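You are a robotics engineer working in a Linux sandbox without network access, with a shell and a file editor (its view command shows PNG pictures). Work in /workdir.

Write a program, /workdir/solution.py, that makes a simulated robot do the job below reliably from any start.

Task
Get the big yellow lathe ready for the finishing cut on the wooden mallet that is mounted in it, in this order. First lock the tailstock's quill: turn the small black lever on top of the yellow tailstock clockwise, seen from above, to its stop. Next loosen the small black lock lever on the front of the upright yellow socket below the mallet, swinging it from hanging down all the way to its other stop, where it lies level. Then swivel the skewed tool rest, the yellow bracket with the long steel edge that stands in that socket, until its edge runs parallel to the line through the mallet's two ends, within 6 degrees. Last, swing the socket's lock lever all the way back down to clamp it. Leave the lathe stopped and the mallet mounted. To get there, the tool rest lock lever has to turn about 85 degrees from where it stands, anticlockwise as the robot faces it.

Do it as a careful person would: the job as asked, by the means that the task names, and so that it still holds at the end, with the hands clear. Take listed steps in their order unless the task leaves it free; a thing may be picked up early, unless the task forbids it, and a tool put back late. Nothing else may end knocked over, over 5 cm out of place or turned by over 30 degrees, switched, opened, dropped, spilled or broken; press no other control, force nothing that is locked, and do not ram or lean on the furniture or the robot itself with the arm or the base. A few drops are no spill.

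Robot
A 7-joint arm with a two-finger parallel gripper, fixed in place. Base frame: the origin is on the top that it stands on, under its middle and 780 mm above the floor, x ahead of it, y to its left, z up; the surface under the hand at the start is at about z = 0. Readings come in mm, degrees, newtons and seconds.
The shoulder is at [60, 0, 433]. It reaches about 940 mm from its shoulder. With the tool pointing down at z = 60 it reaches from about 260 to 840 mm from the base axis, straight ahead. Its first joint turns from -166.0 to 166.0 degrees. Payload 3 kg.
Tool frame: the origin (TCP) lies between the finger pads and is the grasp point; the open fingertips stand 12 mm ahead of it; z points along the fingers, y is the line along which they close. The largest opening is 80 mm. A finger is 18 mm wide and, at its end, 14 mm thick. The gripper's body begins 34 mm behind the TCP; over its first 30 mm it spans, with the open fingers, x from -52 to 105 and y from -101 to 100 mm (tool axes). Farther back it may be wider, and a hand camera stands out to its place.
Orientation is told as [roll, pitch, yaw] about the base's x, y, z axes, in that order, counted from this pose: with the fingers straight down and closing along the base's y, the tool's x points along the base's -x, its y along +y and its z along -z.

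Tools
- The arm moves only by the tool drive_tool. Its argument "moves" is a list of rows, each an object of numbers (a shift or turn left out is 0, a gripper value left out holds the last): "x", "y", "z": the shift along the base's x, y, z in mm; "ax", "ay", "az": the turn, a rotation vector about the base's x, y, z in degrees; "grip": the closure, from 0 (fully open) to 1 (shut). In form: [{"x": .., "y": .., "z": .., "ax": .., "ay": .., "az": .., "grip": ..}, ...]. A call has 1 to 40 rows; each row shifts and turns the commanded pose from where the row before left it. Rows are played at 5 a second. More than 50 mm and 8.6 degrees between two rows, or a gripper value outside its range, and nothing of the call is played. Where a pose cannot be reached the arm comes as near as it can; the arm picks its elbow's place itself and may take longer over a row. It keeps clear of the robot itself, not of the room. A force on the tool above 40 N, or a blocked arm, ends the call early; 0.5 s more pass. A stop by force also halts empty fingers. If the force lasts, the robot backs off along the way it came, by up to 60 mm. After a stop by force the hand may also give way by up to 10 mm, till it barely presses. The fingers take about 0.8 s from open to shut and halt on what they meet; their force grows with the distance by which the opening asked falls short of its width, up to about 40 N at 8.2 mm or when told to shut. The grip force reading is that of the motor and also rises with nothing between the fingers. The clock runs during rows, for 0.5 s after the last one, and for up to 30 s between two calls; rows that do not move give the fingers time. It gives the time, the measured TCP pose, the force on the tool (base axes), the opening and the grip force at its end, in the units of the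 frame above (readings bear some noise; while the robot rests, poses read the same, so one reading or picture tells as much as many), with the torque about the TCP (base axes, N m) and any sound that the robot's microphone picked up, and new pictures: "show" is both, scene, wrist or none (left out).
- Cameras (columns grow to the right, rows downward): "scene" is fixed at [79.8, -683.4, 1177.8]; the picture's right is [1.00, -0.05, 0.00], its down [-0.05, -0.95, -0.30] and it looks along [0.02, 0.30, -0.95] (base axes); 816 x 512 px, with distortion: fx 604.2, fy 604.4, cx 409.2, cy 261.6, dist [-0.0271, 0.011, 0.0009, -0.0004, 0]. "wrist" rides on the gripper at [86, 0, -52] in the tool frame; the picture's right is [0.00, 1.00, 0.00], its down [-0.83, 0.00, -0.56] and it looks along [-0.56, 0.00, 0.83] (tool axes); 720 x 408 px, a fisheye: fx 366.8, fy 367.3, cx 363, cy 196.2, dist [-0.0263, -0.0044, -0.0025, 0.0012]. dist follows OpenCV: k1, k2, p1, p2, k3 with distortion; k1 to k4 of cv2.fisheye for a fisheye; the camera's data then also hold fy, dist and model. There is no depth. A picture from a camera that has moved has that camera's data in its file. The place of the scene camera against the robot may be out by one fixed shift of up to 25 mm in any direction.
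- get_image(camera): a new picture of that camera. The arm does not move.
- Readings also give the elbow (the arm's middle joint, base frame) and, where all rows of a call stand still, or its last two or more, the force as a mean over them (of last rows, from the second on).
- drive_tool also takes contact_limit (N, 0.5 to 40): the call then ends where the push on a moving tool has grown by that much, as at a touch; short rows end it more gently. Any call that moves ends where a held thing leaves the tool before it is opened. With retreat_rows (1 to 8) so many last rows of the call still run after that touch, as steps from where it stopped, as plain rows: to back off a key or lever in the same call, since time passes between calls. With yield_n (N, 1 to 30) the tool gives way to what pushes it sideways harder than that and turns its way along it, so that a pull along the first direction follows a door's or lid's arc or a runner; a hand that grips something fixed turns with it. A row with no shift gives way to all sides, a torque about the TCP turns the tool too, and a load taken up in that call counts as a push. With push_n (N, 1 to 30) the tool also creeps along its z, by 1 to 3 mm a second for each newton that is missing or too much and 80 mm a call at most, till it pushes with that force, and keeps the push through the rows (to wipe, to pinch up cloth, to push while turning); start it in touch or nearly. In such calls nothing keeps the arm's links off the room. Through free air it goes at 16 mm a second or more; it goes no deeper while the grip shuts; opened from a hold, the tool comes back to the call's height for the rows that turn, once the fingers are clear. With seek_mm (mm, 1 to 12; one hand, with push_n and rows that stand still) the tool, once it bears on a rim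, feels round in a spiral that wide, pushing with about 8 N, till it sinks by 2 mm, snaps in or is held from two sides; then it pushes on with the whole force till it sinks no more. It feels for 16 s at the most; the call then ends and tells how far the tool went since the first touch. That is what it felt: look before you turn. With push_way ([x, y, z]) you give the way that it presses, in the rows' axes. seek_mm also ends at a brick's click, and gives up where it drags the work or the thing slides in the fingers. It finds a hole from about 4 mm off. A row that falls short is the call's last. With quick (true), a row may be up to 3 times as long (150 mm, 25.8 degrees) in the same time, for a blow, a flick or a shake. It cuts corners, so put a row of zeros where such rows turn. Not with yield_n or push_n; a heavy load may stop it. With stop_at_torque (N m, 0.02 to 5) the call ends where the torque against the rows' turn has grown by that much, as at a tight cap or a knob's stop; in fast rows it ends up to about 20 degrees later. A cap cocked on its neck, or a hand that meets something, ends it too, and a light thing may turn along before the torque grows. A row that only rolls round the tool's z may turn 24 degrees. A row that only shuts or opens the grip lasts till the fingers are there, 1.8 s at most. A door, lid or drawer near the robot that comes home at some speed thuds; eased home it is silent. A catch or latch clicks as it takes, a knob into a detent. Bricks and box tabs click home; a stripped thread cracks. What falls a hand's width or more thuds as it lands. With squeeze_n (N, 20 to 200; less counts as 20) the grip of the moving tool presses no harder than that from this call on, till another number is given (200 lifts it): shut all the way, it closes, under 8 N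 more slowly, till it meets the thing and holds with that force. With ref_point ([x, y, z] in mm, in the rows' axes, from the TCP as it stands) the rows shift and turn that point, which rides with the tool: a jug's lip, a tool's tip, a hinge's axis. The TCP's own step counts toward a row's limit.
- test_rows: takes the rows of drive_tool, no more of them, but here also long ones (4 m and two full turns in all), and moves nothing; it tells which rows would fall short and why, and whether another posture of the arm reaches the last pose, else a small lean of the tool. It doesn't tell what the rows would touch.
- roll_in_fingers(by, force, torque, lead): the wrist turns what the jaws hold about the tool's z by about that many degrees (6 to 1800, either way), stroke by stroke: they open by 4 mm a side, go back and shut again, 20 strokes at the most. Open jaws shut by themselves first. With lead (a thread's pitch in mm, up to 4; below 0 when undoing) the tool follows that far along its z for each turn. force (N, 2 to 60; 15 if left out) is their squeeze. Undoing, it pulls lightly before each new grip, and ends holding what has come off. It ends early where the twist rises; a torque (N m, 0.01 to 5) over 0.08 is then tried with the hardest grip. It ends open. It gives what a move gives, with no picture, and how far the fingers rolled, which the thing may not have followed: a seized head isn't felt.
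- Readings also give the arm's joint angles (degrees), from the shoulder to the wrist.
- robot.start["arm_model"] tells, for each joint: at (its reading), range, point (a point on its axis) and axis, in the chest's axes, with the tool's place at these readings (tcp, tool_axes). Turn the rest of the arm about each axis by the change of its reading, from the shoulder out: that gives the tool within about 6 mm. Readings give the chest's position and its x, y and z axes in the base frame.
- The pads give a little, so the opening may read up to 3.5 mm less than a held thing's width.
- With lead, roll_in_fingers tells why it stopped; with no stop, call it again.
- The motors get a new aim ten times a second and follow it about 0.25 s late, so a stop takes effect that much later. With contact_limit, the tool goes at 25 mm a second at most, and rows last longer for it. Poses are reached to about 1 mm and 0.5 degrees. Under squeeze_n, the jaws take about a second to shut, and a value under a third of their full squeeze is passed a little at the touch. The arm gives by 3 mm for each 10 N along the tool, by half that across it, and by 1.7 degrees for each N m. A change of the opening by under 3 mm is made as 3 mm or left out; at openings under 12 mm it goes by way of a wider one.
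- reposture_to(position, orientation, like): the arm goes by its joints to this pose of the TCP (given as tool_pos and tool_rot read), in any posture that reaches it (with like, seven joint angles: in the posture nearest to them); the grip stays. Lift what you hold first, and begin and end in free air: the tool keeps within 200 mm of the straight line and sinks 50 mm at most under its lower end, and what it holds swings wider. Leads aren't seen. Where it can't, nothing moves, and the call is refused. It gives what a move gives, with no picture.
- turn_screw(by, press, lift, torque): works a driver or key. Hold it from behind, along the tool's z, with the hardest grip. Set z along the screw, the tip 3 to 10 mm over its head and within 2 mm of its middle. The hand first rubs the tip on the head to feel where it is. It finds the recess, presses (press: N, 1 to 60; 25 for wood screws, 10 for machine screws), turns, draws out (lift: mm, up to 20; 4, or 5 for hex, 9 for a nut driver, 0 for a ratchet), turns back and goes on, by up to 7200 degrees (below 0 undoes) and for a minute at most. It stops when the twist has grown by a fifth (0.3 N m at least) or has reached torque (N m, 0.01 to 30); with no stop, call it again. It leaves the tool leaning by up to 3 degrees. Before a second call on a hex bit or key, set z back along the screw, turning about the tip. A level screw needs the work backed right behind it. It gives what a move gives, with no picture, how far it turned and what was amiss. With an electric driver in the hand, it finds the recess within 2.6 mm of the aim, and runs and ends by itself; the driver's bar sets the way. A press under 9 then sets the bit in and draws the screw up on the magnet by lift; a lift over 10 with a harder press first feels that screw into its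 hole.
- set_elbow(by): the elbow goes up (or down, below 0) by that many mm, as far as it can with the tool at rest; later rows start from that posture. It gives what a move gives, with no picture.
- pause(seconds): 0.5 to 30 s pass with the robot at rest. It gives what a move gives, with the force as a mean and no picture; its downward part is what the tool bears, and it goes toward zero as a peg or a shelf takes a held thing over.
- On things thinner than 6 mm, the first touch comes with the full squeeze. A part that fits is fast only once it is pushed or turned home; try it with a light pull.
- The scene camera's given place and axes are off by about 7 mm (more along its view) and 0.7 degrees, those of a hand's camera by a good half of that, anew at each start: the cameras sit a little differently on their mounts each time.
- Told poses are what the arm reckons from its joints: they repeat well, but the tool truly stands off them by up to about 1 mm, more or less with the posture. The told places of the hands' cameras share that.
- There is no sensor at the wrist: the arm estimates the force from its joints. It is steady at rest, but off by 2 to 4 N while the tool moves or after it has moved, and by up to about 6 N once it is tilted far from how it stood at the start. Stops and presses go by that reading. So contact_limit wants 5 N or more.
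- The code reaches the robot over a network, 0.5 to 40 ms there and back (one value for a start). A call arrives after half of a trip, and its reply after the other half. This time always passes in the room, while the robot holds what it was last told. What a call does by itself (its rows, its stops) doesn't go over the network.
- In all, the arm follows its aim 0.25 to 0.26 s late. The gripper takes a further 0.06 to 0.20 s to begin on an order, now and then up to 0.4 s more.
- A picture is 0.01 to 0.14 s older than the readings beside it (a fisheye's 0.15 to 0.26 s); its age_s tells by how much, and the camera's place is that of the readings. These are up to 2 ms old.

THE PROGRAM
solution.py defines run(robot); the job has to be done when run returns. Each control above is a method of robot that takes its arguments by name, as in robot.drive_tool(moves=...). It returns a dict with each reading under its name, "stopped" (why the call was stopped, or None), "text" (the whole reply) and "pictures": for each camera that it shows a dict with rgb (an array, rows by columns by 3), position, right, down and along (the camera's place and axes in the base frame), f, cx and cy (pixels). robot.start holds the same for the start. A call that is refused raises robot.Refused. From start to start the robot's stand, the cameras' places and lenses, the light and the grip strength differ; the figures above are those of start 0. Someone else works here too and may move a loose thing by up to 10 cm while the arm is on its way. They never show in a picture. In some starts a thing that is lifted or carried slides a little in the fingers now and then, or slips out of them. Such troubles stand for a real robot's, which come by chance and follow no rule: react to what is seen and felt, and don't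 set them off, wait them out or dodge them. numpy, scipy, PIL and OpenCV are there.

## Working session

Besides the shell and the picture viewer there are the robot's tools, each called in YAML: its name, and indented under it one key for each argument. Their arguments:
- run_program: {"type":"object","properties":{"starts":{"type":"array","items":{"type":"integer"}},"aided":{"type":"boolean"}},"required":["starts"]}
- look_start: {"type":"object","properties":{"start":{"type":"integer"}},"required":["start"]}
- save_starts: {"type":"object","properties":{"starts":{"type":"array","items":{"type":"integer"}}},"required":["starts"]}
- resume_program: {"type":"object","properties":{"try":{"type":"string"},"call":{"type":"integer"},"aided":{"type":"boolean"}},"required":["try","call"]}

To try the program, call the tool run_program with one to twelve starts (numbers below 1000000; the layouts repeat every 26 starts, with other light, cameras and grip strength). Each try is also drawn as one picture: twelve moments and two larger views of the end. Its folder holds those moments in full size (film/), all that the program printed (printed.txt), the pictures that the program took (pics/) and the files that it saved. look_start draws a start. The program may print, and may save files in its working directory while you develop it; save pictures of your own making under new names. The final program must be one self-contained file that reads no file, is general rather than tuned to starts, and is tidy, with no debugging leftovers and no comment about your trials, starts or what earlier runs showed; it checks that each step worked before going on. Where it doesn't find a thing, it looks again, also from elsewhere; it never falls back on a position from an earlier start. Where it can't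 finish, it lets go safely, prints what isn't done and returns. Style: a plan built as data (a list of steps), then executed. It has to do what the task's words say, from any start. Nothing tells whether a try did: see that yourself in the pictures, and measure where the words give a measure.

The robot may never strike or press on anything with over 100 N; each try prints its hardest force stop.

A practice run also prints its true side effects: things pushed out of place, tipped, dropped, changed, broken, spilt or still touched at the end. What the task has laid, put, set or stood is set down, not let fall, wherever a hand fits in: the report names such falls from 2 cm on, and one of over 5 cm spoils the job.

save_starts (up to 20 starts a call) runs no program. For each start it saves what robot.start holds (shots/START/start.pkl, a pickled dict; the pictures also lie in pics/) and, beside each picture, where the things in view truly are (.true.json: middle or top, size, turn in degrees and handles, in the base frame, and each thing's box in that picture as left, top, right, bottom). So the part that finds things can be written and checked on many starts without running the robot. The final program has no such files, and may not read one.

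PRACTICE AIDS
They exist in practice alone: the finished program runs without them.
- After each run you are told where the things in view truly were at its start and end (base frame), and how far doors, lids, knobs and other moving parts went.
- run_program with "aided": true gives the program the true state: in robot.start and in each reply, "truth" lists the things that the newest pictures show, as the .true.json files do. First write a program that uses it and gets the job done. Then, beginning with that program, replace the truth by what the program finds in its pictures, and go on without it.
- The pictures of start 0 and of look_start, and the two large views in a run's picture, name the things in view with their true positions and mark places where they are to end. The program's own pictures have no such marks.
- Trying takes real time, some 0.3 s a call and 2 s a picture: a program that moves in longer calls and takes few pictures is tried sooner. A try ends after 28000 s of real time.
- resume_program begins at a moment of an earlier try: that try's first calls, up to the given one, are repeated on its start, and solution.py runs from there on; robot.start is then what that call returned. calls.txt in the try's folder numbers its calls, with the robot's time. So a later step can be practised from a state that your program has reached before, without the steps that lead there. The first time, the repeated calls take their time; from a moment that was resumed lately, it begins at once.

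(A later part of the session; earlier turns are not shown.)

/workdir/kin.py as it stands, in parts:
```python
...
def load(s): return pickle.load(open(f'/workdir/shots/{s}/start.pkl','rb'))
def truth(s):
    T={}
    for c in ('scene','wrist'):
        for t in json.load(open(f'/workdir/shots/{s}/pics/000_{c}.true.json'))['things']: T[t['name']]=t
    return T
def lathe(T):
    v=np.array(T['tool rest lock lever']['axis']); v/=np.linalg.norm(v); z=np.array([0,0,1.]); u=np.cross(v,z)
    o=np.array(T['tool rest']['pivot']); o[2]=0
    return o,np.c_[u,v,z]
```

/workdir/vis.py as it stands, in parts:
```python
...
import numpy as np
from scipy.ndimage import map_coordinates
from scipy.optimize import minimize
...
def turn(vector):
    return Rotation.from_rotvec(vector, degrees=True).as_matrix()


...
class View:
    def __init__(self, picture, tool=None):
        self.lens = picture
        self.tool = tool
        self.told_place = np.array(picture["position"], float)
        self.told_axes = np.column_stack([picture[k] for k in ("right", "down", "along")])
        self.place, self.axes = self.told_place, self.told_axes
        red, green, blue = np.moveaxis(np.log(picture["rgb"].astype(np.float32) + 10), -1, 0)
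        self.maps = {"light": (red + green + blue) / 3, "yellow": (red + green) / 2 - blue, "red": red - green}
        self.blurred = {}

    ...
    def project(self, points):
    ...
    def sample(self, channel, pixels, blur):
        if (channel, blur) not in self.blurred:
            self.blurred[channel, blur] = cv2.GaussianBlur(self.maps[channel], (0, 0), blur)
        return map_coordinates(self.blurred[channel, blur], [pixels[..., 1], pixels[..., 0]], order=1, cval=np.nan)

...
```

View /workdir/v/a.png

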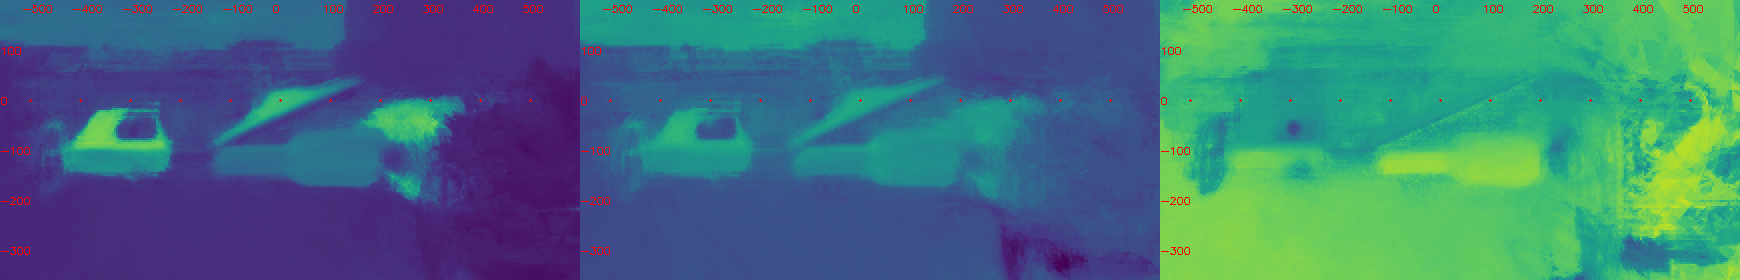

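save_starts:
  starts: [32,33,34,35,36,37,38,39,40,41,42,43,44,45,46,47,48,49,50,51]

```text
shots/32: start.pkl, pics/000_scene.true.json, pics/000_wrist.true.json
shots/33: start.pkl, pics/000_scene.true.json, pics/000_wrist.true.json
shots/34: start.pkl, pics/000_scene.true.json, pics/000_wrist.true.json
shots/35: start.pkl, pics/000_scene.true.json, pics/000_wrist.true.json
shots/36: start.pkl, pics/000_scene.true.json, pics/000_wrist.true.json
shots/37: start.pkl, pics/000_scene.true.json, pics/000_wrist.true.json
shots/38: start.pkl, pics/000_scene.true.json, pics/000_wrist.true.json
shots/39: start.pkl, pics/000_scene.true.json, pics/000_wrist.true.json
shots/40: start.pkl, pics/000_scene.true.json, pics/000_wrist.true.json
shots/41: start.pkl, pics/000_scene.true.json, pics/000_wrist.true.json
shots/42: start.pkl, pics/000_scene.true.json, pics/000_wrist.true.json
shots/43: start.pkl, pics/000_scene.true.json, pics/000_wrist.true.json
shots/44: start.pkl, pics/000_scene.true.json, pics/000_wrist.true.json
shots/45: start.pkl, pics/000_scene.true.json, pics/000_wrist.true.json
shots/46: start.pkl, pics/000_scene.true.json, pics/000_wrist.true.json
shots/47: start.pkl, pics/000_scene.true.json, pics/000_wrist.true.json
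shots/48: start.pkl, pics/000_scene.true.json, pics/000_wrist.true.json
shots/49: start.pkl, pics/000_scene.true.json, pics/000_wrist.true.json
shots/50: start.pkl, pics/000_scene.true.json, pics/000_wrist.true.json
shots/51: start.pkl, pics/000_scene.true.json, pics/000_wrist.true.json
```

```bash
cd /workdir; cat >> vis.py <<'E'


SPINDLE_HEIGHT = 350.0
PLAN_CELL = 7.0
PLAN_BOX = (-462, -238, 266, 56)
PLAN = [  # how yellow the lathe is from above: (value, polygon)
    (1.0, [(-435, -90), (-375, -20), (-230, -20), (-228, -90)]),
    (0.3, [(-330, -78), (-320, -35), (-250, -35), (-250, -78)]),
    (0.8, [(-435, -80), (-228, -80), (-228, -140), (-435, -140)]),
    (0.9, [(-145, -85), (-15, 20), (50, 22), (155, 50), (0, -14)]),
    (1.0, [(170, -10), (266, -10), (266, -195), (200, -160)]),
    (0.2, [(185, -85), (250, -85), (250, -135), (185, -135)]),
    (0.6, [(-135, -86), (10, -84), (35, -57), (185, -55), (185, -165), (35, -167), (10, -140), (-135, -142)]),
]


def match_plan(view):
    """Slides and turns the lathe's plan over a picture; gives the best match as (score, origin, heading)."""
    left, bottom, right, top = PLAN_BOX
    plan = np.full((int((top - bottom) / PLAN_CELL), int((right - left) / PLAN_CELL)), 0.22, np.float32)
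    for value, polygon in PLAN:
        cells = (np.array(polygon) - (left, bottom)) / PLAN_CELL
        cv2.fillPoly(plan, [np.int32(cells * 16)], value, shift=4)
    plan = cv2.GaussianBlur(plan, (0, 0), 1.0)
    ticks = np.arange(-1100, 1101, PLAN_CELL)
    grid = np.stack(np.broadcast_arrays(ticks[None, :], ticks[:, None], SPINDLE_HEIGHT), -1)
    seen = view.sample("yellow", view.project(grid), 2.0)
    floor = np.nanpercentile(seen, 25)
    seen = np.clip(np.nan_to_num(seen - floor), 0, 0.8).astype(np.float32)
    seen += np.random.default_rng(0).normal(0, 0.05, seen.shape).astype(np.float32)
    middle = (len(ticks) - 1) / 2
    found = []
    for heading in np.arange(0.0, 360.0, 2.0):
        turned = cv2.warpAffine(seen, cv2.getRotationMatrix2D((middle, middle), heading, 1), seen.shape, borderMode=cv2.BORDER_WRAP)
        _, score, _, (column, row) = cv2.minMaxLoc(cv2.matchTemplate(turned, plan, cv2.TM_CCOEFF_NORMED))
        origin = turn(heading * Z) @ (ticks[column] - left, ticks[row] - bottom, 0)
        found.append((score, origin, heading))
    return found
E
cat > t_p.py <<'E'
from vis import *
import kin,pickle,time,sys
np.set_printoptions(precision=0,suppress=True)
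for s in range(52):
    d=kin.load(s); o,L=kin.lathe(kin.truth(s)); yaw=np.degrees(np.arctan2(L[1,0],L[0,0])); out=''
    for c in('scene','wrist'):
        F=match_plan(View(d['pictures'][c])); sc,og,h=max(F,key=lambda f:f[0])
        oth=max(f[0] for f in F if abs((f[2]-yaw+180)%360-180)>12)
        out+=f'  {c} {sc:.2f} ({oth:.2f}) {L.T@(og-o)} {(h-yaw+180)%360-180:.0f}'
    print(s,out)
E
time python3 t_p.py
```

```text
0   scene 0.74 (0.42) [-14. -10.   0.] 3  wrist 0.64 (0.46) [-8.  5.  0.] 3
1   scene 0.52 (0.45) [-339.  293.    0.] 5  wrist 0.56 (0.45) [-19.  -9.   0.] 3
2   scene 0.70 (0.41) [-2. -5.  0.] -1  wrist 0.45 (0.45) [ 359. -151.    0.] 171
3   scene 0.60 (0.45) [13. 11.  0.] 1  wrist 0.55 (0.48) [-14.  -5.   0.] -1
4   scene 0.78 (0.44) [34.  2.  0.] -1  wrist 0.44 (0.44) [804. 153.   0.] 15
5   scene 0.72 (0.47) [13.  6.  0.] 1  wrist 0.49 (0.42) [12.  2.  0.] -1
6   scene 0.80 (0.49) [-7.  2.  0.] -1  wrist 0.55 (0.55) [ 669. -288.    0.] 179
7   scene 0.63 (0.45) [-14.  11.   0.] 1  wrist 0.57 (0.46) [ -6. -10.   0.] 1
8   scene 0.63 (0.38) [20.  6.  0.] 1  wrist 0.56 (0.46) [-8. -1.  0.] 1
9   scene 0.66 (0.43) [  7. -10.   0.] 1  wrist 0.46 (0.42) [14.  2.  0.] -1
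10   scene 0.86 (0.47) [  8. -10.   0.] 1  wrist 0.59 (0.55) [-19.  12.   0.] 5
11   scene 0.68 (0.46) [41. 14.  0.] 1  wrist 0.41 (0.41) [740.  37.   0.] 23
12   scene 0.58 (0.43) [ -1. -19.   0.] -1  wrist 0.60 (0.51) [-27.   4.   0.] 3
13   scene 0.84 (0.45) [  7. -15.   0.] 0  wrist 0.52 (0.52) [-471.  263.    0.] 96
14   scene 0.57 (0.40) [  1. -10.   0.] 1  wrist 0.66 (0.40) [ 8. -3.  0.] 1
15   scene 0.81 (0.47) [-23.  -4.   0.] -1  wrist 0.59 (0.52) [-21.   8.   0.] 3
16   scene 0.79 (0.45) [ -6. -10.   0.] 1  wrist 0.53 (0.52) [-15.   3.   0.] -1
17   scene 0.69 (0.45) [19. 16.  0.] -1  wrist 0.48 (0.48) [ 664. -289.    0.] -179
18   scene 0.57 (0.41) [6. 6. 0.] 1  wrist 0.63 (0.45) [-1. -1.  0.] 1
19   scene 0.65 (0.49) [ 6. -8.  0.] 1  wrist 0.39 (0.39) [-193. -323.    0.] -161
20   scene 0.56 (0.42) [-0. 16.  0.] 3  wrist 0.56 (0.40) [-7.  9.  0.] 3
21   scene 0.67 (0.42) [ 6. -8.  0.] 1  wrist 0.43 (0.43) [750.   7.   0.] 19
22   scene 0.58 (0.46) [43. -3.  0.] 3  wrist 0.53 (0.53) [  47. -155.    0.] 167
23   scene 0.72 (0.45) [-10.  11.   0.] 2  wrist 0.61 (0.48) [-16.   4.   0.] 2
24   scene 0.65 (0.45) [  7. -15.   0.] 1  wrist 0.49 (0.41) [821. 114.   0.] 7
25   scene 0.69 (0.50) [26. -5.  0.] -1  wrist 0.61 (0.54) [-20.   1.   0.] 3
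26   scene 0.76 (0.52) [7. 2. 0.] -1  wrist 0.47 (0.45) [794. 146.   0.] 11
27   scene 0.78 (0.46) [  1. -10.   0.] 1  wrist 0.60 (0.50) [-12.  -2.   0.] 3
28   scene 0.78 (0.43) [ -5. -19.   0.] 3  wrist 0.62 (0.45) [ 6. 13.  0.] 1
29   scene 0.82 (0.42) [ 7. -5.  0.] -1  wrist 0.63 (0.44) [-7. -3.  0.] 1
30   scene 0.40 (0.40) [303. 195.   0.] -159  wrist 0.64 (0.46) [7. 4. 0.] 1
31   scene 0.42 (0.42) [-251.  112.    0.] -169  wrist 0.50 (0.39) [-1. 13.  0.] 1
32   scene 0.79 (0.46) [  7. -10.   0.] 1  wrist 0.44 (0.41) [29.  8.  0.] -5
33   scene 0.48 (0.48) [-24.  10.   0.] 137  wrist 0.62 (0.45) [ 1. -3.  0.] 1
34   scene 0.71 (0.47) [-13. -13.   0.] 3  wrist 0.58 (0.46) [-8.  6.  0.] 1
35   scene 0.77 (0.45) [14.  9.  0.] -1  wrist 0.60 (0.51) [-23.   4.   0.] 5
36   scene 0.62 (0.51) [-18. -30.   0.] 3  wrist 0.53 (0.43) [-6. -3.  0.] 1
37   scene 0.80 (0.49) [ -9. -19.   0.] -1  wrist 0.62 (0.48) [-1. -1.  0.] 1
38   scene 0.74 (0.45) [  8. -10.   0.] 1  wrist 0.47 (0.42) [-5. -9.  0.] 3
39   scene 0.77 (0.45) [7. 4. 0.] -2  wrist 0.40 (0.40) [-662. -155.    0.] 174
40   scene 0.61 (0.45) [-14.   4.   0.] 1  wrist 0.45 (0.45) [472.  64.   0.] -169
41   scene 0.60 (0.57) [-8. -1.  0.] 1  wrist 0.56 (0.42) [-13.  -6.   0.] 3
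42   scene 0.83 (0.47) [ -6. -10.   0.] 1  wrist 0.49 (0.43) [ 8. -3.  0.] 1
43   scene 0.63 (0.47) [-2. -5.  0.] -1  wrist 0.55 (0.42) [-1. -1.  0.] 1
44   scene 0.77 (0.53) [5. 2. 0.] -1  wrist 0.41 (0.39) [24. 12.  0.] -5
45   scene 0.52 (0.43) [-319.  293.    0.] 5  wrist 0.48 (0.42) [-8.  6.  0.] 1
46   scene 0.79 (0.53) [ 19. -19.   0.] -1  wrist 0.54 (0.54) [-14.  21.   0.] 11
47   scene 0.66 (0.45) [-13.  -6.   0.] 3  wrist 0.59 (0.53) [-21.   8.   0.] 3
48   scene 0.64 (0.43) [ 14. -15.   0.] 1  wrist 0.56 (0.41) [-1. -1.  0.] 1
49   scene 0.50 (0.47) [12. -8.  0.] 0  wrist 0.61 (0.53) [-9.  4.  0.] 2
50   scene 0.60 (0.46) [40.  2.  0.] -1  wrist 0.61 (0.49) [-13.   1.   0.] 3
51   scene 0.73 (0.47) [-1. -1.  0.] 1  wrist 0.44 (0.44) [ 584. -179.    0.] 169
real	1m27.106s
user	1m36.101s
sys	0m12.319s
```

```bash
cd /workdir; python3 - <<'E'
s=open('vis.py').read()
s=s[:s.index('SPINDLE_HEIGHT =')]
s=s.replace('"red": red - green}','"paint": 2.5 * green - 1.5 * red - blue}')
s=s.replace("from scipy.ndimage import map_coordinates","from scipy.ndimage import map_coordinates, maximum_filter")
s+='''SPINDLE_HEIGHT = 350.0
PLAN_CELL = 7.0
PLAN_BOX = np.array([[-462, -238], [266, 56]])
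PLAN_RANGE = np.array([[-560, -770], [560, -175]])
PAINT, PALE_PAINT, WOOD, STEEL = (0.8, 0.55), (0.6, 0.35), (0.4, 0.1), (0.05, 0.0)
PLAN = [
    (PAINT, [(-435, -90), (-375, -20), (-230, -20), (-228, -90)]),
    (STEEL, [(-330, -78), (-320, -35), (-250, -35), (-250, -78)]),
    (PALE_PAINT, [(-435, -80), (-228, -80), (-228, -140), (-435, -140)]),
    (PAINT, [(-145, -85), (-15, 20), (50, 22), (155, 50), (0, -14)]),
    (PAINT, [(170, -10), (266, -10), (266, -195), (200, -160)]),
    (STEEL, [(185, -85), (250, -85), (250, -135), (185, -135)]),
    (WOOD, [(-135, -86), (10, -84), (35, -57), (185, -55), (185, -165), (35, -167), (10, -140), (-135, -142)]),
]
HEADINGS = np.arange(0.0, 360.0, 2.0)


def plan_scores(view):
    """How well the lathe's plan matches a picture, for each heading and place that has it facing the robot."""
    columns, rows = np.int32((PLAN_BOX[1] - PLAN_BOX[0]) / PLAN_CELL)
    plan = np.zeros((rows, columns, 2), np.float32)
    for colour, polygon in PLAN:
        cv2.fillPoly(plan, [np.int32((polygon - PLAN_BOX[0]) / PLAN_CELL * 16)], colour, shift=4)
    plan = cv2.GaussianBlur(plan, (0, 0), 1.0)
    ticks = np.arange(-1400, 1401, PLAN_CELL)
    pixels = view.project(np.stack(np.broadcast_arrays(ticks[None, :], ticks[:, None], SPINDLE_HEIGHT), -1))
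    seen = np.stack([view.sample(channel, pixels, 2.0) for channel in ("yellow", "paint")], -1)
    seen = np.clip(np.nan_to_num(seen - np.nanpercentile(seen, 30, axis=(0, 1))), 0, PAINT)
    seen = np.float32(seen + np.random.default_rng(0).normal(0, 0.04, seen.shape))
    low, high = PLAN_RANGE + PLAN_BOX
    size = tuple(np.int32((high - low) / PLAN_CELL))
    scores = []
    for heading in HEADINGS:
        axes = turn(heading * Z)[:2, :2]
        warp = np.column_stack([axes, (axes @ low - ticks[0]) / PLAN_CELL])
        strip = cv2.warpAffine(seen, warp, size, flags=cv2.INTER_LINEAR | cv2.WARP_INVERSE_MAP)
        scores.append(cv2.matchTemplate(strip, plan, cv2.TM_CCOEFF_NORMED))
    return np.array(scores)


def best_plan(scores):
    turned, row, column = np.unravel_index(scores.argmax(), scores.shape)
    origin = turn(HEADINGS[turned] * Z) @ np.append(PLAN_RANGE[0] + PLAN_CELL * np.array([column, row]), 0)
    return scores.max(), origin, HEADINGS[turned]
'''
open('vis.py','w').write(s)
E
cat > t_p.py <<'E'
from vis import *
import kin,pickle,time,sys
np.set_printoptions(precision=0,suppress=True)
for s in range(52):
    d=kin.load(s); o,L=kin.lathe(kin.truth(s)); yaw=np.degrees(np.arctan2(L[1,0],L[0,0])); out=''
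    A,B=[plan_scores(View(d['pictures'][c])) for c in('scene','wrist')]
    C=np.maximum(maximum_filter(A,(3,5,5)),0)**2+np.maximum(B,0)**2
    for c,S in zip('swc',(A,B,C**.5)):
        sc,og,h=best_plan(S); S=S.copy()
        t=(L.T@o)[:2]; cr=((t-PLAN_RANGE[0])/PLAN_CELL).astype(int)
        S[np.abs((HEADINGS-yaw+180)%360-180)<14,max(0,cr[1]-14):cr[1]+15,max(0,cr[0]-14):cr[0]+15]=0
        out+=f'  {c} {sc:.2f} ({S.max():.2f}) {(L.T@(og-o))[:2]} {(h-yaw+180)%360-180:.0f}'
    print(s,out)
E
time python3 t_p.py
```

```text
0   s 0.73 (0.49) [-13.  -9.] 3  w 0.63 (0.49) [-8. 13.] 3  c 0.97 (0.69) [-14.   5.] 3
1   s 0.48 (0.38) [ 5. -6.] -3  w 0.56 (0.51) [-18.  -8.] 3  c 0.72 (0.54) [-5. -2.] 1
2   s 0.70 (0.44) [-1. -4.] -1  w 0.46 (0.39) [0. 7.] 1  c 0.84 (0.58) [0. 7.] 1
3   s 0.58 (0.47) [28. 19.] 1  w 0.54 (0.39) [-13.  -4.] -1  c 0.78 (0.55) [-13.   3.] -1
4   s 0.78 (0.63) [28.  3.] -1  w 0.39 (0.39) [798. 152.] 15  c 0.86 (0.75) [14. 10.] -1
5   s 0.72 (0.46) [14.  7.] 1  w 0.46 (0.43) [13.  3.] -1  c 0.86 (0.64) [13.  3.] -1
6   s 0.80 (0.46) [-6.  3.] -1  w 0.46 (0.37) [1. 5.] 1  c 0.92 (0.62) [1. 5.] 1
7   s 0.63 (0.48) [-13.  12.] 1  w 0.57 (0.50) [-5. -9.] 1  c 0.84 (0.69) [-5. -9.] 1
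8   s 0.63 (0.37) [21.  7.] 1  w 0.57 (0.52) [-7. -0.] 1  c 0.84 (0.62) [ 0. -0.] 1
9   s 0.66 (0.45) [  8. -11.] -1  w 0.45 (0.42) [15.  3.] -1  c 0.80 (0.62) [15.  3.] -1
10   s 0.85 (0.51) [ 9. -9.] 1  w 0.59 (0.55) [-19.  20.] 5  c 1.00 (0.69) [-14.  11.] -1
11   s 0.68 (0.55) [42. 15.] 1  w 0.38 (0.37) [25. 13.] -5  c 0.78 (0.67) [26.  5.] -3
12   s 0.59 (0.52) [33. -1.] -3  w 0.60 (0.54) [-26.  12.] 3  c 0.81 (0.62) [-21.  11.] -1
13   s 0.83 (0.46) [  8. -14.] 0  w 0.34 (0.34) [-269.  111.] -88  c 0.89 (0.56) [ -6. -16.] -2
14   s 0.56 (0.36) [ 9. -2.] 1  w 0.66 (0.49) [8. 5.] 1  c 0.87 (0.56) [8. 5.] 1
15   s 0.81 (0.47) [-22.  -3.] -1  w 0.59 (0.56) [-20.   9.] 3  c 1.00 (0.75) [-14.   7.] 1
16   s 0.78 (0.48) [-5. -9.] 1  w 0.52 (0.43) [-14.   4.] -1  c 0.94 (0.67) [-14.   4.] -1
17   s 0.69 (0.51) [20. 17.] -1  w 0.40 (0.38) [20. 10.] -1  c 0.79 (0.67) [20. 10.] -1
18   s 0.56 (0.37) [7. 7.] 1  w 0.62 (0.51) [-7. -0.] 1  c 0.84 (0.57) [-7. -0.] 1
19   s 0.66 (0.54) [ 7. -7.] 1  w 0.37 (0.36) [20.  3.] -1  c 0.75 (0.66) [14.  0.] 1
20   s 0.56 (0.42) [ 1. 17.] 3  w 0.56 (0.45) [-6. 10.] 3  c 0.79 (0.63) [-6. 10.] 3
21   s 0.68 (0.46) [ 0. -7.] 1  w 0.40 (0.40) [25. 13.] -5  c 0.78 (0.60) [14. -7.] 1
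22   s 0.58 (0.46) [49.  1.] 1  w 0.44 (0.42) [-20.   9.] 3  c 0.69 (0.55) [-1.  3.] -1
23   s 0.73 (0.54) [-9. 12.] 2  w 0.61 (0.50) [-16.   5.] 2  c 0.95 (0.77) [-16.   5.] 2
24   s 0.66 (0.47) [  8. -14.] 1  w 0.36 (0.34) [21.  0.] 1  c 0.76 (0.60) [21.  0.] 1
25   s 0.69 (0.54) [34.  3.] -1  w 0.60 (0.50) [-20.   2.] 3  c 0.87 (0.66) [-8.  3.] -1
26   s 0.76 (0.48) [8. 3.] -1  w 0.42 (0.40) [8. 5.] 1  c 0.87 (0.65) [8. 5.] 1
27   s 0.78 (0.47) [-5. -9.] 1  w 0.61 (0.52) [-12.   6.] 3  c 0.98 (0.69) [-6.  5.] 1
28   s 0.77 (0.53) [ -4. -18.] 3  w 0.62 (0.49) [ 7. 14.] 1  c 0.96 (0.73) [-7. -0.] 1
29   s 0.82 (0.42) [ 8. -4.] -1  w 0.63 (0.48) [-6.  5.] 1  c 1.02 (0.63) [-6.  3.] -1
30   s 0.39 (0.34) [-7. -3.] -1  w 0.63 (0.51) [1. 5.] 1  c 0.74 (0.55) [1. 5.] 1
31   s 0.41 (0.38) [-13.  18.] 5  w 0.49 (0.43) [ 0. 14.] 1  c 0.64 (0.54) [-13.   9.] 3
32   s 0.79 (0.52) [ 1. -9.] 1  w 0.44 (0.42) [23. 10.] -5  c 0.89 (0.60) [ 15. -16.] 1
33   s 0.47 (0.41) [-0. -4.] -1  w 0.60 (0.47) [-5. -2.] 1  c 0.77 (0.54) [-5. -2.] 1
34   s 0.70 (0.55) [-19. -12.] 3  w 0.56 (0.43) [-7.  7.] 1  c 0.89 (0.71) [-14.   7.] 1
35   s 0.76 (0.52) [15. 10.] -1  w 0.61 (0.52) [-21.   5.] 3  c 0.93 (0.67) [-6.  5.] 1
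36   s 0.61 (0.53) [-17. -29.] 3  w 0.49 (0.42) [-5. -2.] 1  c 0.76 (0.63) [-11. -15.] 3
37   s 0.80 (0.49) [ -8. -18.] -1  w 0.62 (0.50) [-6.  3.] 3  c 0.99 (0.70) [-7. -7.] 1
38   s 0.73 (0.46) [ 9. -9.] 1  w 0.44 (0.39) [-4. -1.] 3  c 0.85 (0.63) [1. 5.] 1
39   s 0.78 (0.51) [8. 5.] -2  w 0.34 (0.34) [-217.   94.] -100  c 0.84 (0.60) [ 8. -7.] 0
40   s 0.62 (0.46) [-19.  -2.] 1  w 0.37 (0.37) [-252.  281.] -115  c 0.65 (0.51) [-26.   5.] 3
41   s 0.62 (0.43) [-7. -0.] 1  w 0.56 (0.49) [-7. -0.] 1  c 0.84 (0.67) [-7. -0.] 1
42   s 0.83 (0.51) [-12.  -9.] 1  w 0.45 (0.41) [14.  3.] -1  c 0.94 (0.65) [ 2. -2.] 1
43   s 0.64 (0.46) [-1. -4.] -1  w 0.54 (0.45) [ 0. -0.] 1  c 0.84 (0.54) [ 0. -0.] 1
44   s 0.78 (0.49) [6. 3.] -1  w 0.40 (0.39) [25. 13.] -5  c 0.87 (0.69) [20. -4.] -1
45   s 0.50 (0.37) [27. 17.] -1  w 0.41 (0.38) [-7.  7.] 1  c 0.63 (0.52) [0. 7.] 1
46   s 0.79 (0.56) [ 20. -18.] -1  w 0.55 (0.54) [-14.  29.] 11  c 0.94 (0.65) [ 0. -0.] 1
47   s 0.64 (0.53) [-12.  -5.] 3  w 0.60 (0.57) [-14.  34.] 7  c 0.87 (0.75) [-20.   9.] 3
48   s 0.65 (0.46) [ 15. -14.] 1  w 0.55 (0.47) [-7. -0.] 1  c 0.85 (0.66) [-7. -0.] 1
49   s 0.48 (0.35) [20.  0.] 0  w 0.61 (0.50) [-9.  5.] 2  c 0.76 (0.56) [-9.  5.] 2
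50   s 0.59 (0.48) [41.  3.] -1  w 0.61 (0.53) [-13.   9.] 3  c 0.81 (0.61) [-7.  7.] 1
51   s 0.74 (0.45) [-7. -0.] 1  w 0.44 (0.40) [15.  4.] 3  c 0.86 (0.62) [15.  4.] 3
real	6m16.808s
user	6m11.935s
sys	0m4.148s
```

```bash
cd /workdir; ls -la; cat vis.py
```

```text
total 116
drwxr-xr-x  7 agent agent 4096 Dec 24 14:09 .
drwxr-xr-x 22 root  root  4096 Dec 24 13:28 ..
-rw-r--r--  1 agent agent 1594 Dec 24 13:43 aik.py
-rw-r--r--  1 agent agent 3481 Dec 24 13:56 base.py
-rw-r--r--  1 agent agent 2055 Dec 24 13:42 cam.py
-rw-r--r--  1 agent agent  896 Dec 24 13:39 ex1.py
-rw-r--r--  1 agent agent 1314 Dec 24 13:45 ex2.py
-rw-r--r--  1 agent agent  887 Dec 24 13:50 ex3.py
-rw-r--r--  1 agent agent 1549 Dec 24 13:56 ex4.py
-rw-r--r--  1 agent agent 3823 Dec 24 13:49 geo.py
-rw-r--r--  1 agent agent 2162 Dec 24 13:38 kin.py
-rw-r--r--  1 agent agent  404 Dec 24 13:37 mont.py
-rw-r--r--  1 agent agent 2906 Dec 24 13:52 opt.py
-rw-r--r--  1 agent agent  558 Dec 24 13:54 opt2.py
drwxr-xr-x  2 agent agent 4096 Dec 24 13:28 pics
drwxr-xr-x  6 agent agent 4096 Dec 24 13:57 runs
drwxr-xr-x 54 agent agent 4096 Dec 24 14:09 shots
-rw-r--r--  1 agent agent  453 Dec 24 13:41 show.py
-rw-r--r--  1 agent agent 5030 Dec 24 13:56 solution.py
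drwxr-xr-x  3 agent agent 4096 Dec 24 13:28 start0
-rw-r--r--  1 agent agent 1208 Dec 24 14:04 t_c.py
-rw-r--r--  1 agent agent 1796 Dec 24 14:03 t_f.py
-rw-r--r--  1 agent agent  955 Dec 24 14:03 t_g.py
-rw-r--r--  1 agent agent  708 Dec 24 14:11 t_p.py
-rw-r--r--  1 agent agent  640 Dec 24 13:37 tab.py
drwxr-xr-x  2 agent agent 4096 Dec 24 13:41 v
-rw-r--r--  1 agent agent 6728 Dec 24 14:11 vis.py
import itertools
import cv2
import numpy as np
from scipy.ndimage import map_coordinates, maximum_filter
from scipy.optimize import minimize
from scipy.spatial.transform import Rotation

X, Y, Z = np.eye(3)


def unit(v):
    v = np.asarray(v, float)
    return v / np.linalg.norm(v, axis=-1, keepdims=True)


def turn(vector):
    return Rotation.from_rotvec(vector, degrees=True).as_matrix()


def tool_pose(reading):
    axes = Rotation.from_euler("xyz", reading["tool_rot"], degrees=True).as_matrix()
    return np.array(reading["tool_pos"], float), axes @ np.diag([-1.0, 1.0, -1.0])


class View:
    def __init__(self, picture, tool=None):
        self.lens = picture
        self.tool = tool
        self.told_place = np.array(picture["position"], float)
        self.told_axes = np.column_stack([picture[k] for k in ("right", "down", "along")])
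        self.place, self.axes = self.told_place, self.told_axes
        red, green, blue = np.moveaxis(np.log(picture["rgb"].astype(np.float32) + 10), -1, 0)
        self.maps = {"light": (red + green + blue) / 3, "yellow": (red + green) / 2 - blue, "paint": 2.5 * green - 1.5 * red - blue}
        self.blurred = {}

    def remount(self, error):
        axes = self.tool[1]
        self.place = self.told_place + axes @ error[:3]
        self.axes = self.told_axes @ turn(error[3] * Z)

    def project(self, points):
        x, y, z = np.moveaxis((points - self.place) @ self.axes, -1, 0)
        k = self.lens["dist"]
        if self.lens["model"] == "fisheye":
            r = np.hypot(x, y) + 1e-9
            t = np.arctan2(r, z)
            scale = t * np.polyval([k[3], k[2], k[1], k[0], 1], np.minimum(t, 1.3) ** 2) / r
            a, b = x * scale, y * scale
        else:
            x, y = x / np.maximum(z, 1), y / np.maximum(z, 1)
            r2 = np.minimum(x * x + y * y, 2)
            scale = np.polyval([k[4], k[1], k[0], 1], r2)
            a = x * scale + 2 * k[2] * x * y + k[3] * (r2 + 2 * x * x)
            b = y * scale + 2 * k[3] * x * y + k[2] * (r2 + 2 * y * y)
        return np.stack([self.lens["f"] * a + self.lens["cx"], self.lens["fy"] * b + self.lens["cy"]], -1)

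    def sample(self, channel, pixels, blur):
        if (channel, blur) not in self.blurred:
            self.blurred[channel, blur] = cv2.GaussianBlur(self.maps[channel], (0, 0), blur)
        return map_coordinates(self.blurred[channel, blur], [pixels[..., 1], pixels[..., 0]], order=1, cval=np.nan)

    def contrast(self, channel, points, normals, reach):
        pixels = self.project(points)
        across = reach * unit(self.project(points + normals) - pixels)
        blur = 0.5 * reach
        return np.nan_to_num(self.sample(channel, pixels - across, blur) - self.sample(channel, pixels + across, blur))


class Turned:
    """A body of revolution: a profile of (length along the axis, radius) and the colour that sets it off."""

    def __init__(self, origin, axis, profile, channel, sign, step=3.0):
        self.origin, self.axis, self.channel, self.sign = np.array(origin, float), unit(axis), channel, sign
        profile = np.array(profile, float)
        sides = np.diff(profile, axis=0)
        slopes = np.arctan2(-sides[:, 1], sides[:, 0])
        rings = []
        for i, (corner, side) in enumerate(zip(profile, sides)):
            if i:
                count = int(abs(slopes[i] - slopes[i - 1]) * corner[1] / step) + 3
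                rings += [(*corner, s) for s in np.linspace(slopes[i - 1], slopes[i], count)[1:-1]]
            if side[0] > 0:
                count = int(np.hypot(*side) / step) + 1
                rings += [(*(corner + side * (j + 0.5) / count), slopes[i]) for j in range(count)]
        self.rings = np.array(rings)

    def outline(self, eye):
        along, radius, slope = self.rings.T
        to_eye = eye - self.origin
        height = to_eye @ self.axis
        facing = unit(to_eye - height * self.axis)
        cos = (radius - np.tan(slope) * (height - along)) / (to_eye @ facing)
        along, radius, slope, cos = (np.tile(v[np.abs(cos) < 1], 2)[:, None] for v in (along, radius, slope, cos))
        sin = np.sqrt(1 - cos ** 2) * np.repeat([1, -1], len(cos) // 2)[:, None]
        out = cos * facing + sin * np.cross(self.axis, facing)
        return self.origin + along * self.axis + radius * out, np.cos(slope) * out + np.sin(slope) * self.axis


SPINDLE_HEIGHT = 350.0
PLAN_CELL = 7.0
PLAN_BOX = np.array([[-462, -238], [266, 56]])
PLAN_RANGE = np.array([[-560, -770], [560, -175]])
PAINT, PALE_PAINT, WOOD, STEEL = (0.8, 0.55), (0.6, 0.35), (0.4, 0.1), (0.05, 0.0)
PLAN = [
    (PAINT, [(-435, -90), (-375, -20), (-230, -20), (-228, -90)]),
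    (STEEL, [(-330, -78), (-320, -35), (-250, -35), (-250, -78)]),
    (PALE_PAINT, [(-435, -80), (-228, -80), (-228, -140), (-435, -140)]),
    (PAINT, [(-145, -85), (-15, 20), (50, 22), (155, 50), (0, -14)]),
    (PAINT, [(170, -10), (266, -10), (266, -195), (200, -160)]),
    (STEEL, [(185, -85), (250, -85), (250, -135), (185, -135)]),
    (WOOD, [(-135, -86), (10, -84), (35, -57), (185, -55), (185, -165), (35, -167), (10, -140), (-135, -142)]),
]
HEADINGS = np.arange(0.0, 360.0, 2.0)


def plan_scores(view):
    """How well the lathe's plan matches a picture, for each heading and place that has it facing the robot."""
    columns, rows = np.int32((PLAN_BOX[1] - PLAN_BOX[0]) / PLAN_CELL)
    plan = np.zeros((rows, columns, 2), np.float32)
    for colour, polygon in PLAN:
        cv2.fillPoly(plan, [np.int32((polygon - PLAN_BOX[0]) / PLAN_CELL * 16)], colour, shift=4)
    plan = cv2.GaussianBlur(plan, (0, 0), 1.0)
    ticks = np.arange(-1400, 1401, PLAN_CELL)
    pixels = view.project(np.stack(np.broadcast_arrays(ticks[None, :], ticks[:, None], SPINDLE_HEIGHT), -1))
    seen = np.stack([view.sample(channel, pixels, 2.0) for channel in ("yellow", "paint")], -1)
    seen = np.clip(np.nan_to_num(seen - np.nanpercentile(seen, 30, axis=(0, 1))), 0, PAINT)
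    seen = np.float32(seen + np.random.default_rng(0).normal(0, 0.04, seen.shape))
    low, high = PLAN_RANGE + PLAN_BOX
    size = tuple(np.int32((high - low) / PLAN_CELL))
    scores = []
    for heading in HEADINGS:
        axes = turn(heading * Z)[:2, :2]
        warp = np.column_stack([axes, (axes @ low - ticks[0]) / PLAN_CELL])
        strip = cv2.warpAffine(seen, warp, size, flags=cv2.INTER_LINEAR | cv2.WARP_INVERSE_MAP)
        scores.append(cv2.matchTemplate(strip, plan, cv2.TM_CCOEFF_NORMED))
    return np.array(scores)


def best_plan(scores):
    turned, row, column = np.unravel_index(scores.argmax(), scores.shape)
    origin = turn(HEADINGS[turned] * Z) @ np.append(PLAN_RANGE[0] + PLAN_CELL * np.array([column, row]), 0)
    return scores.max(), origin, HEADINGS[turned]
```

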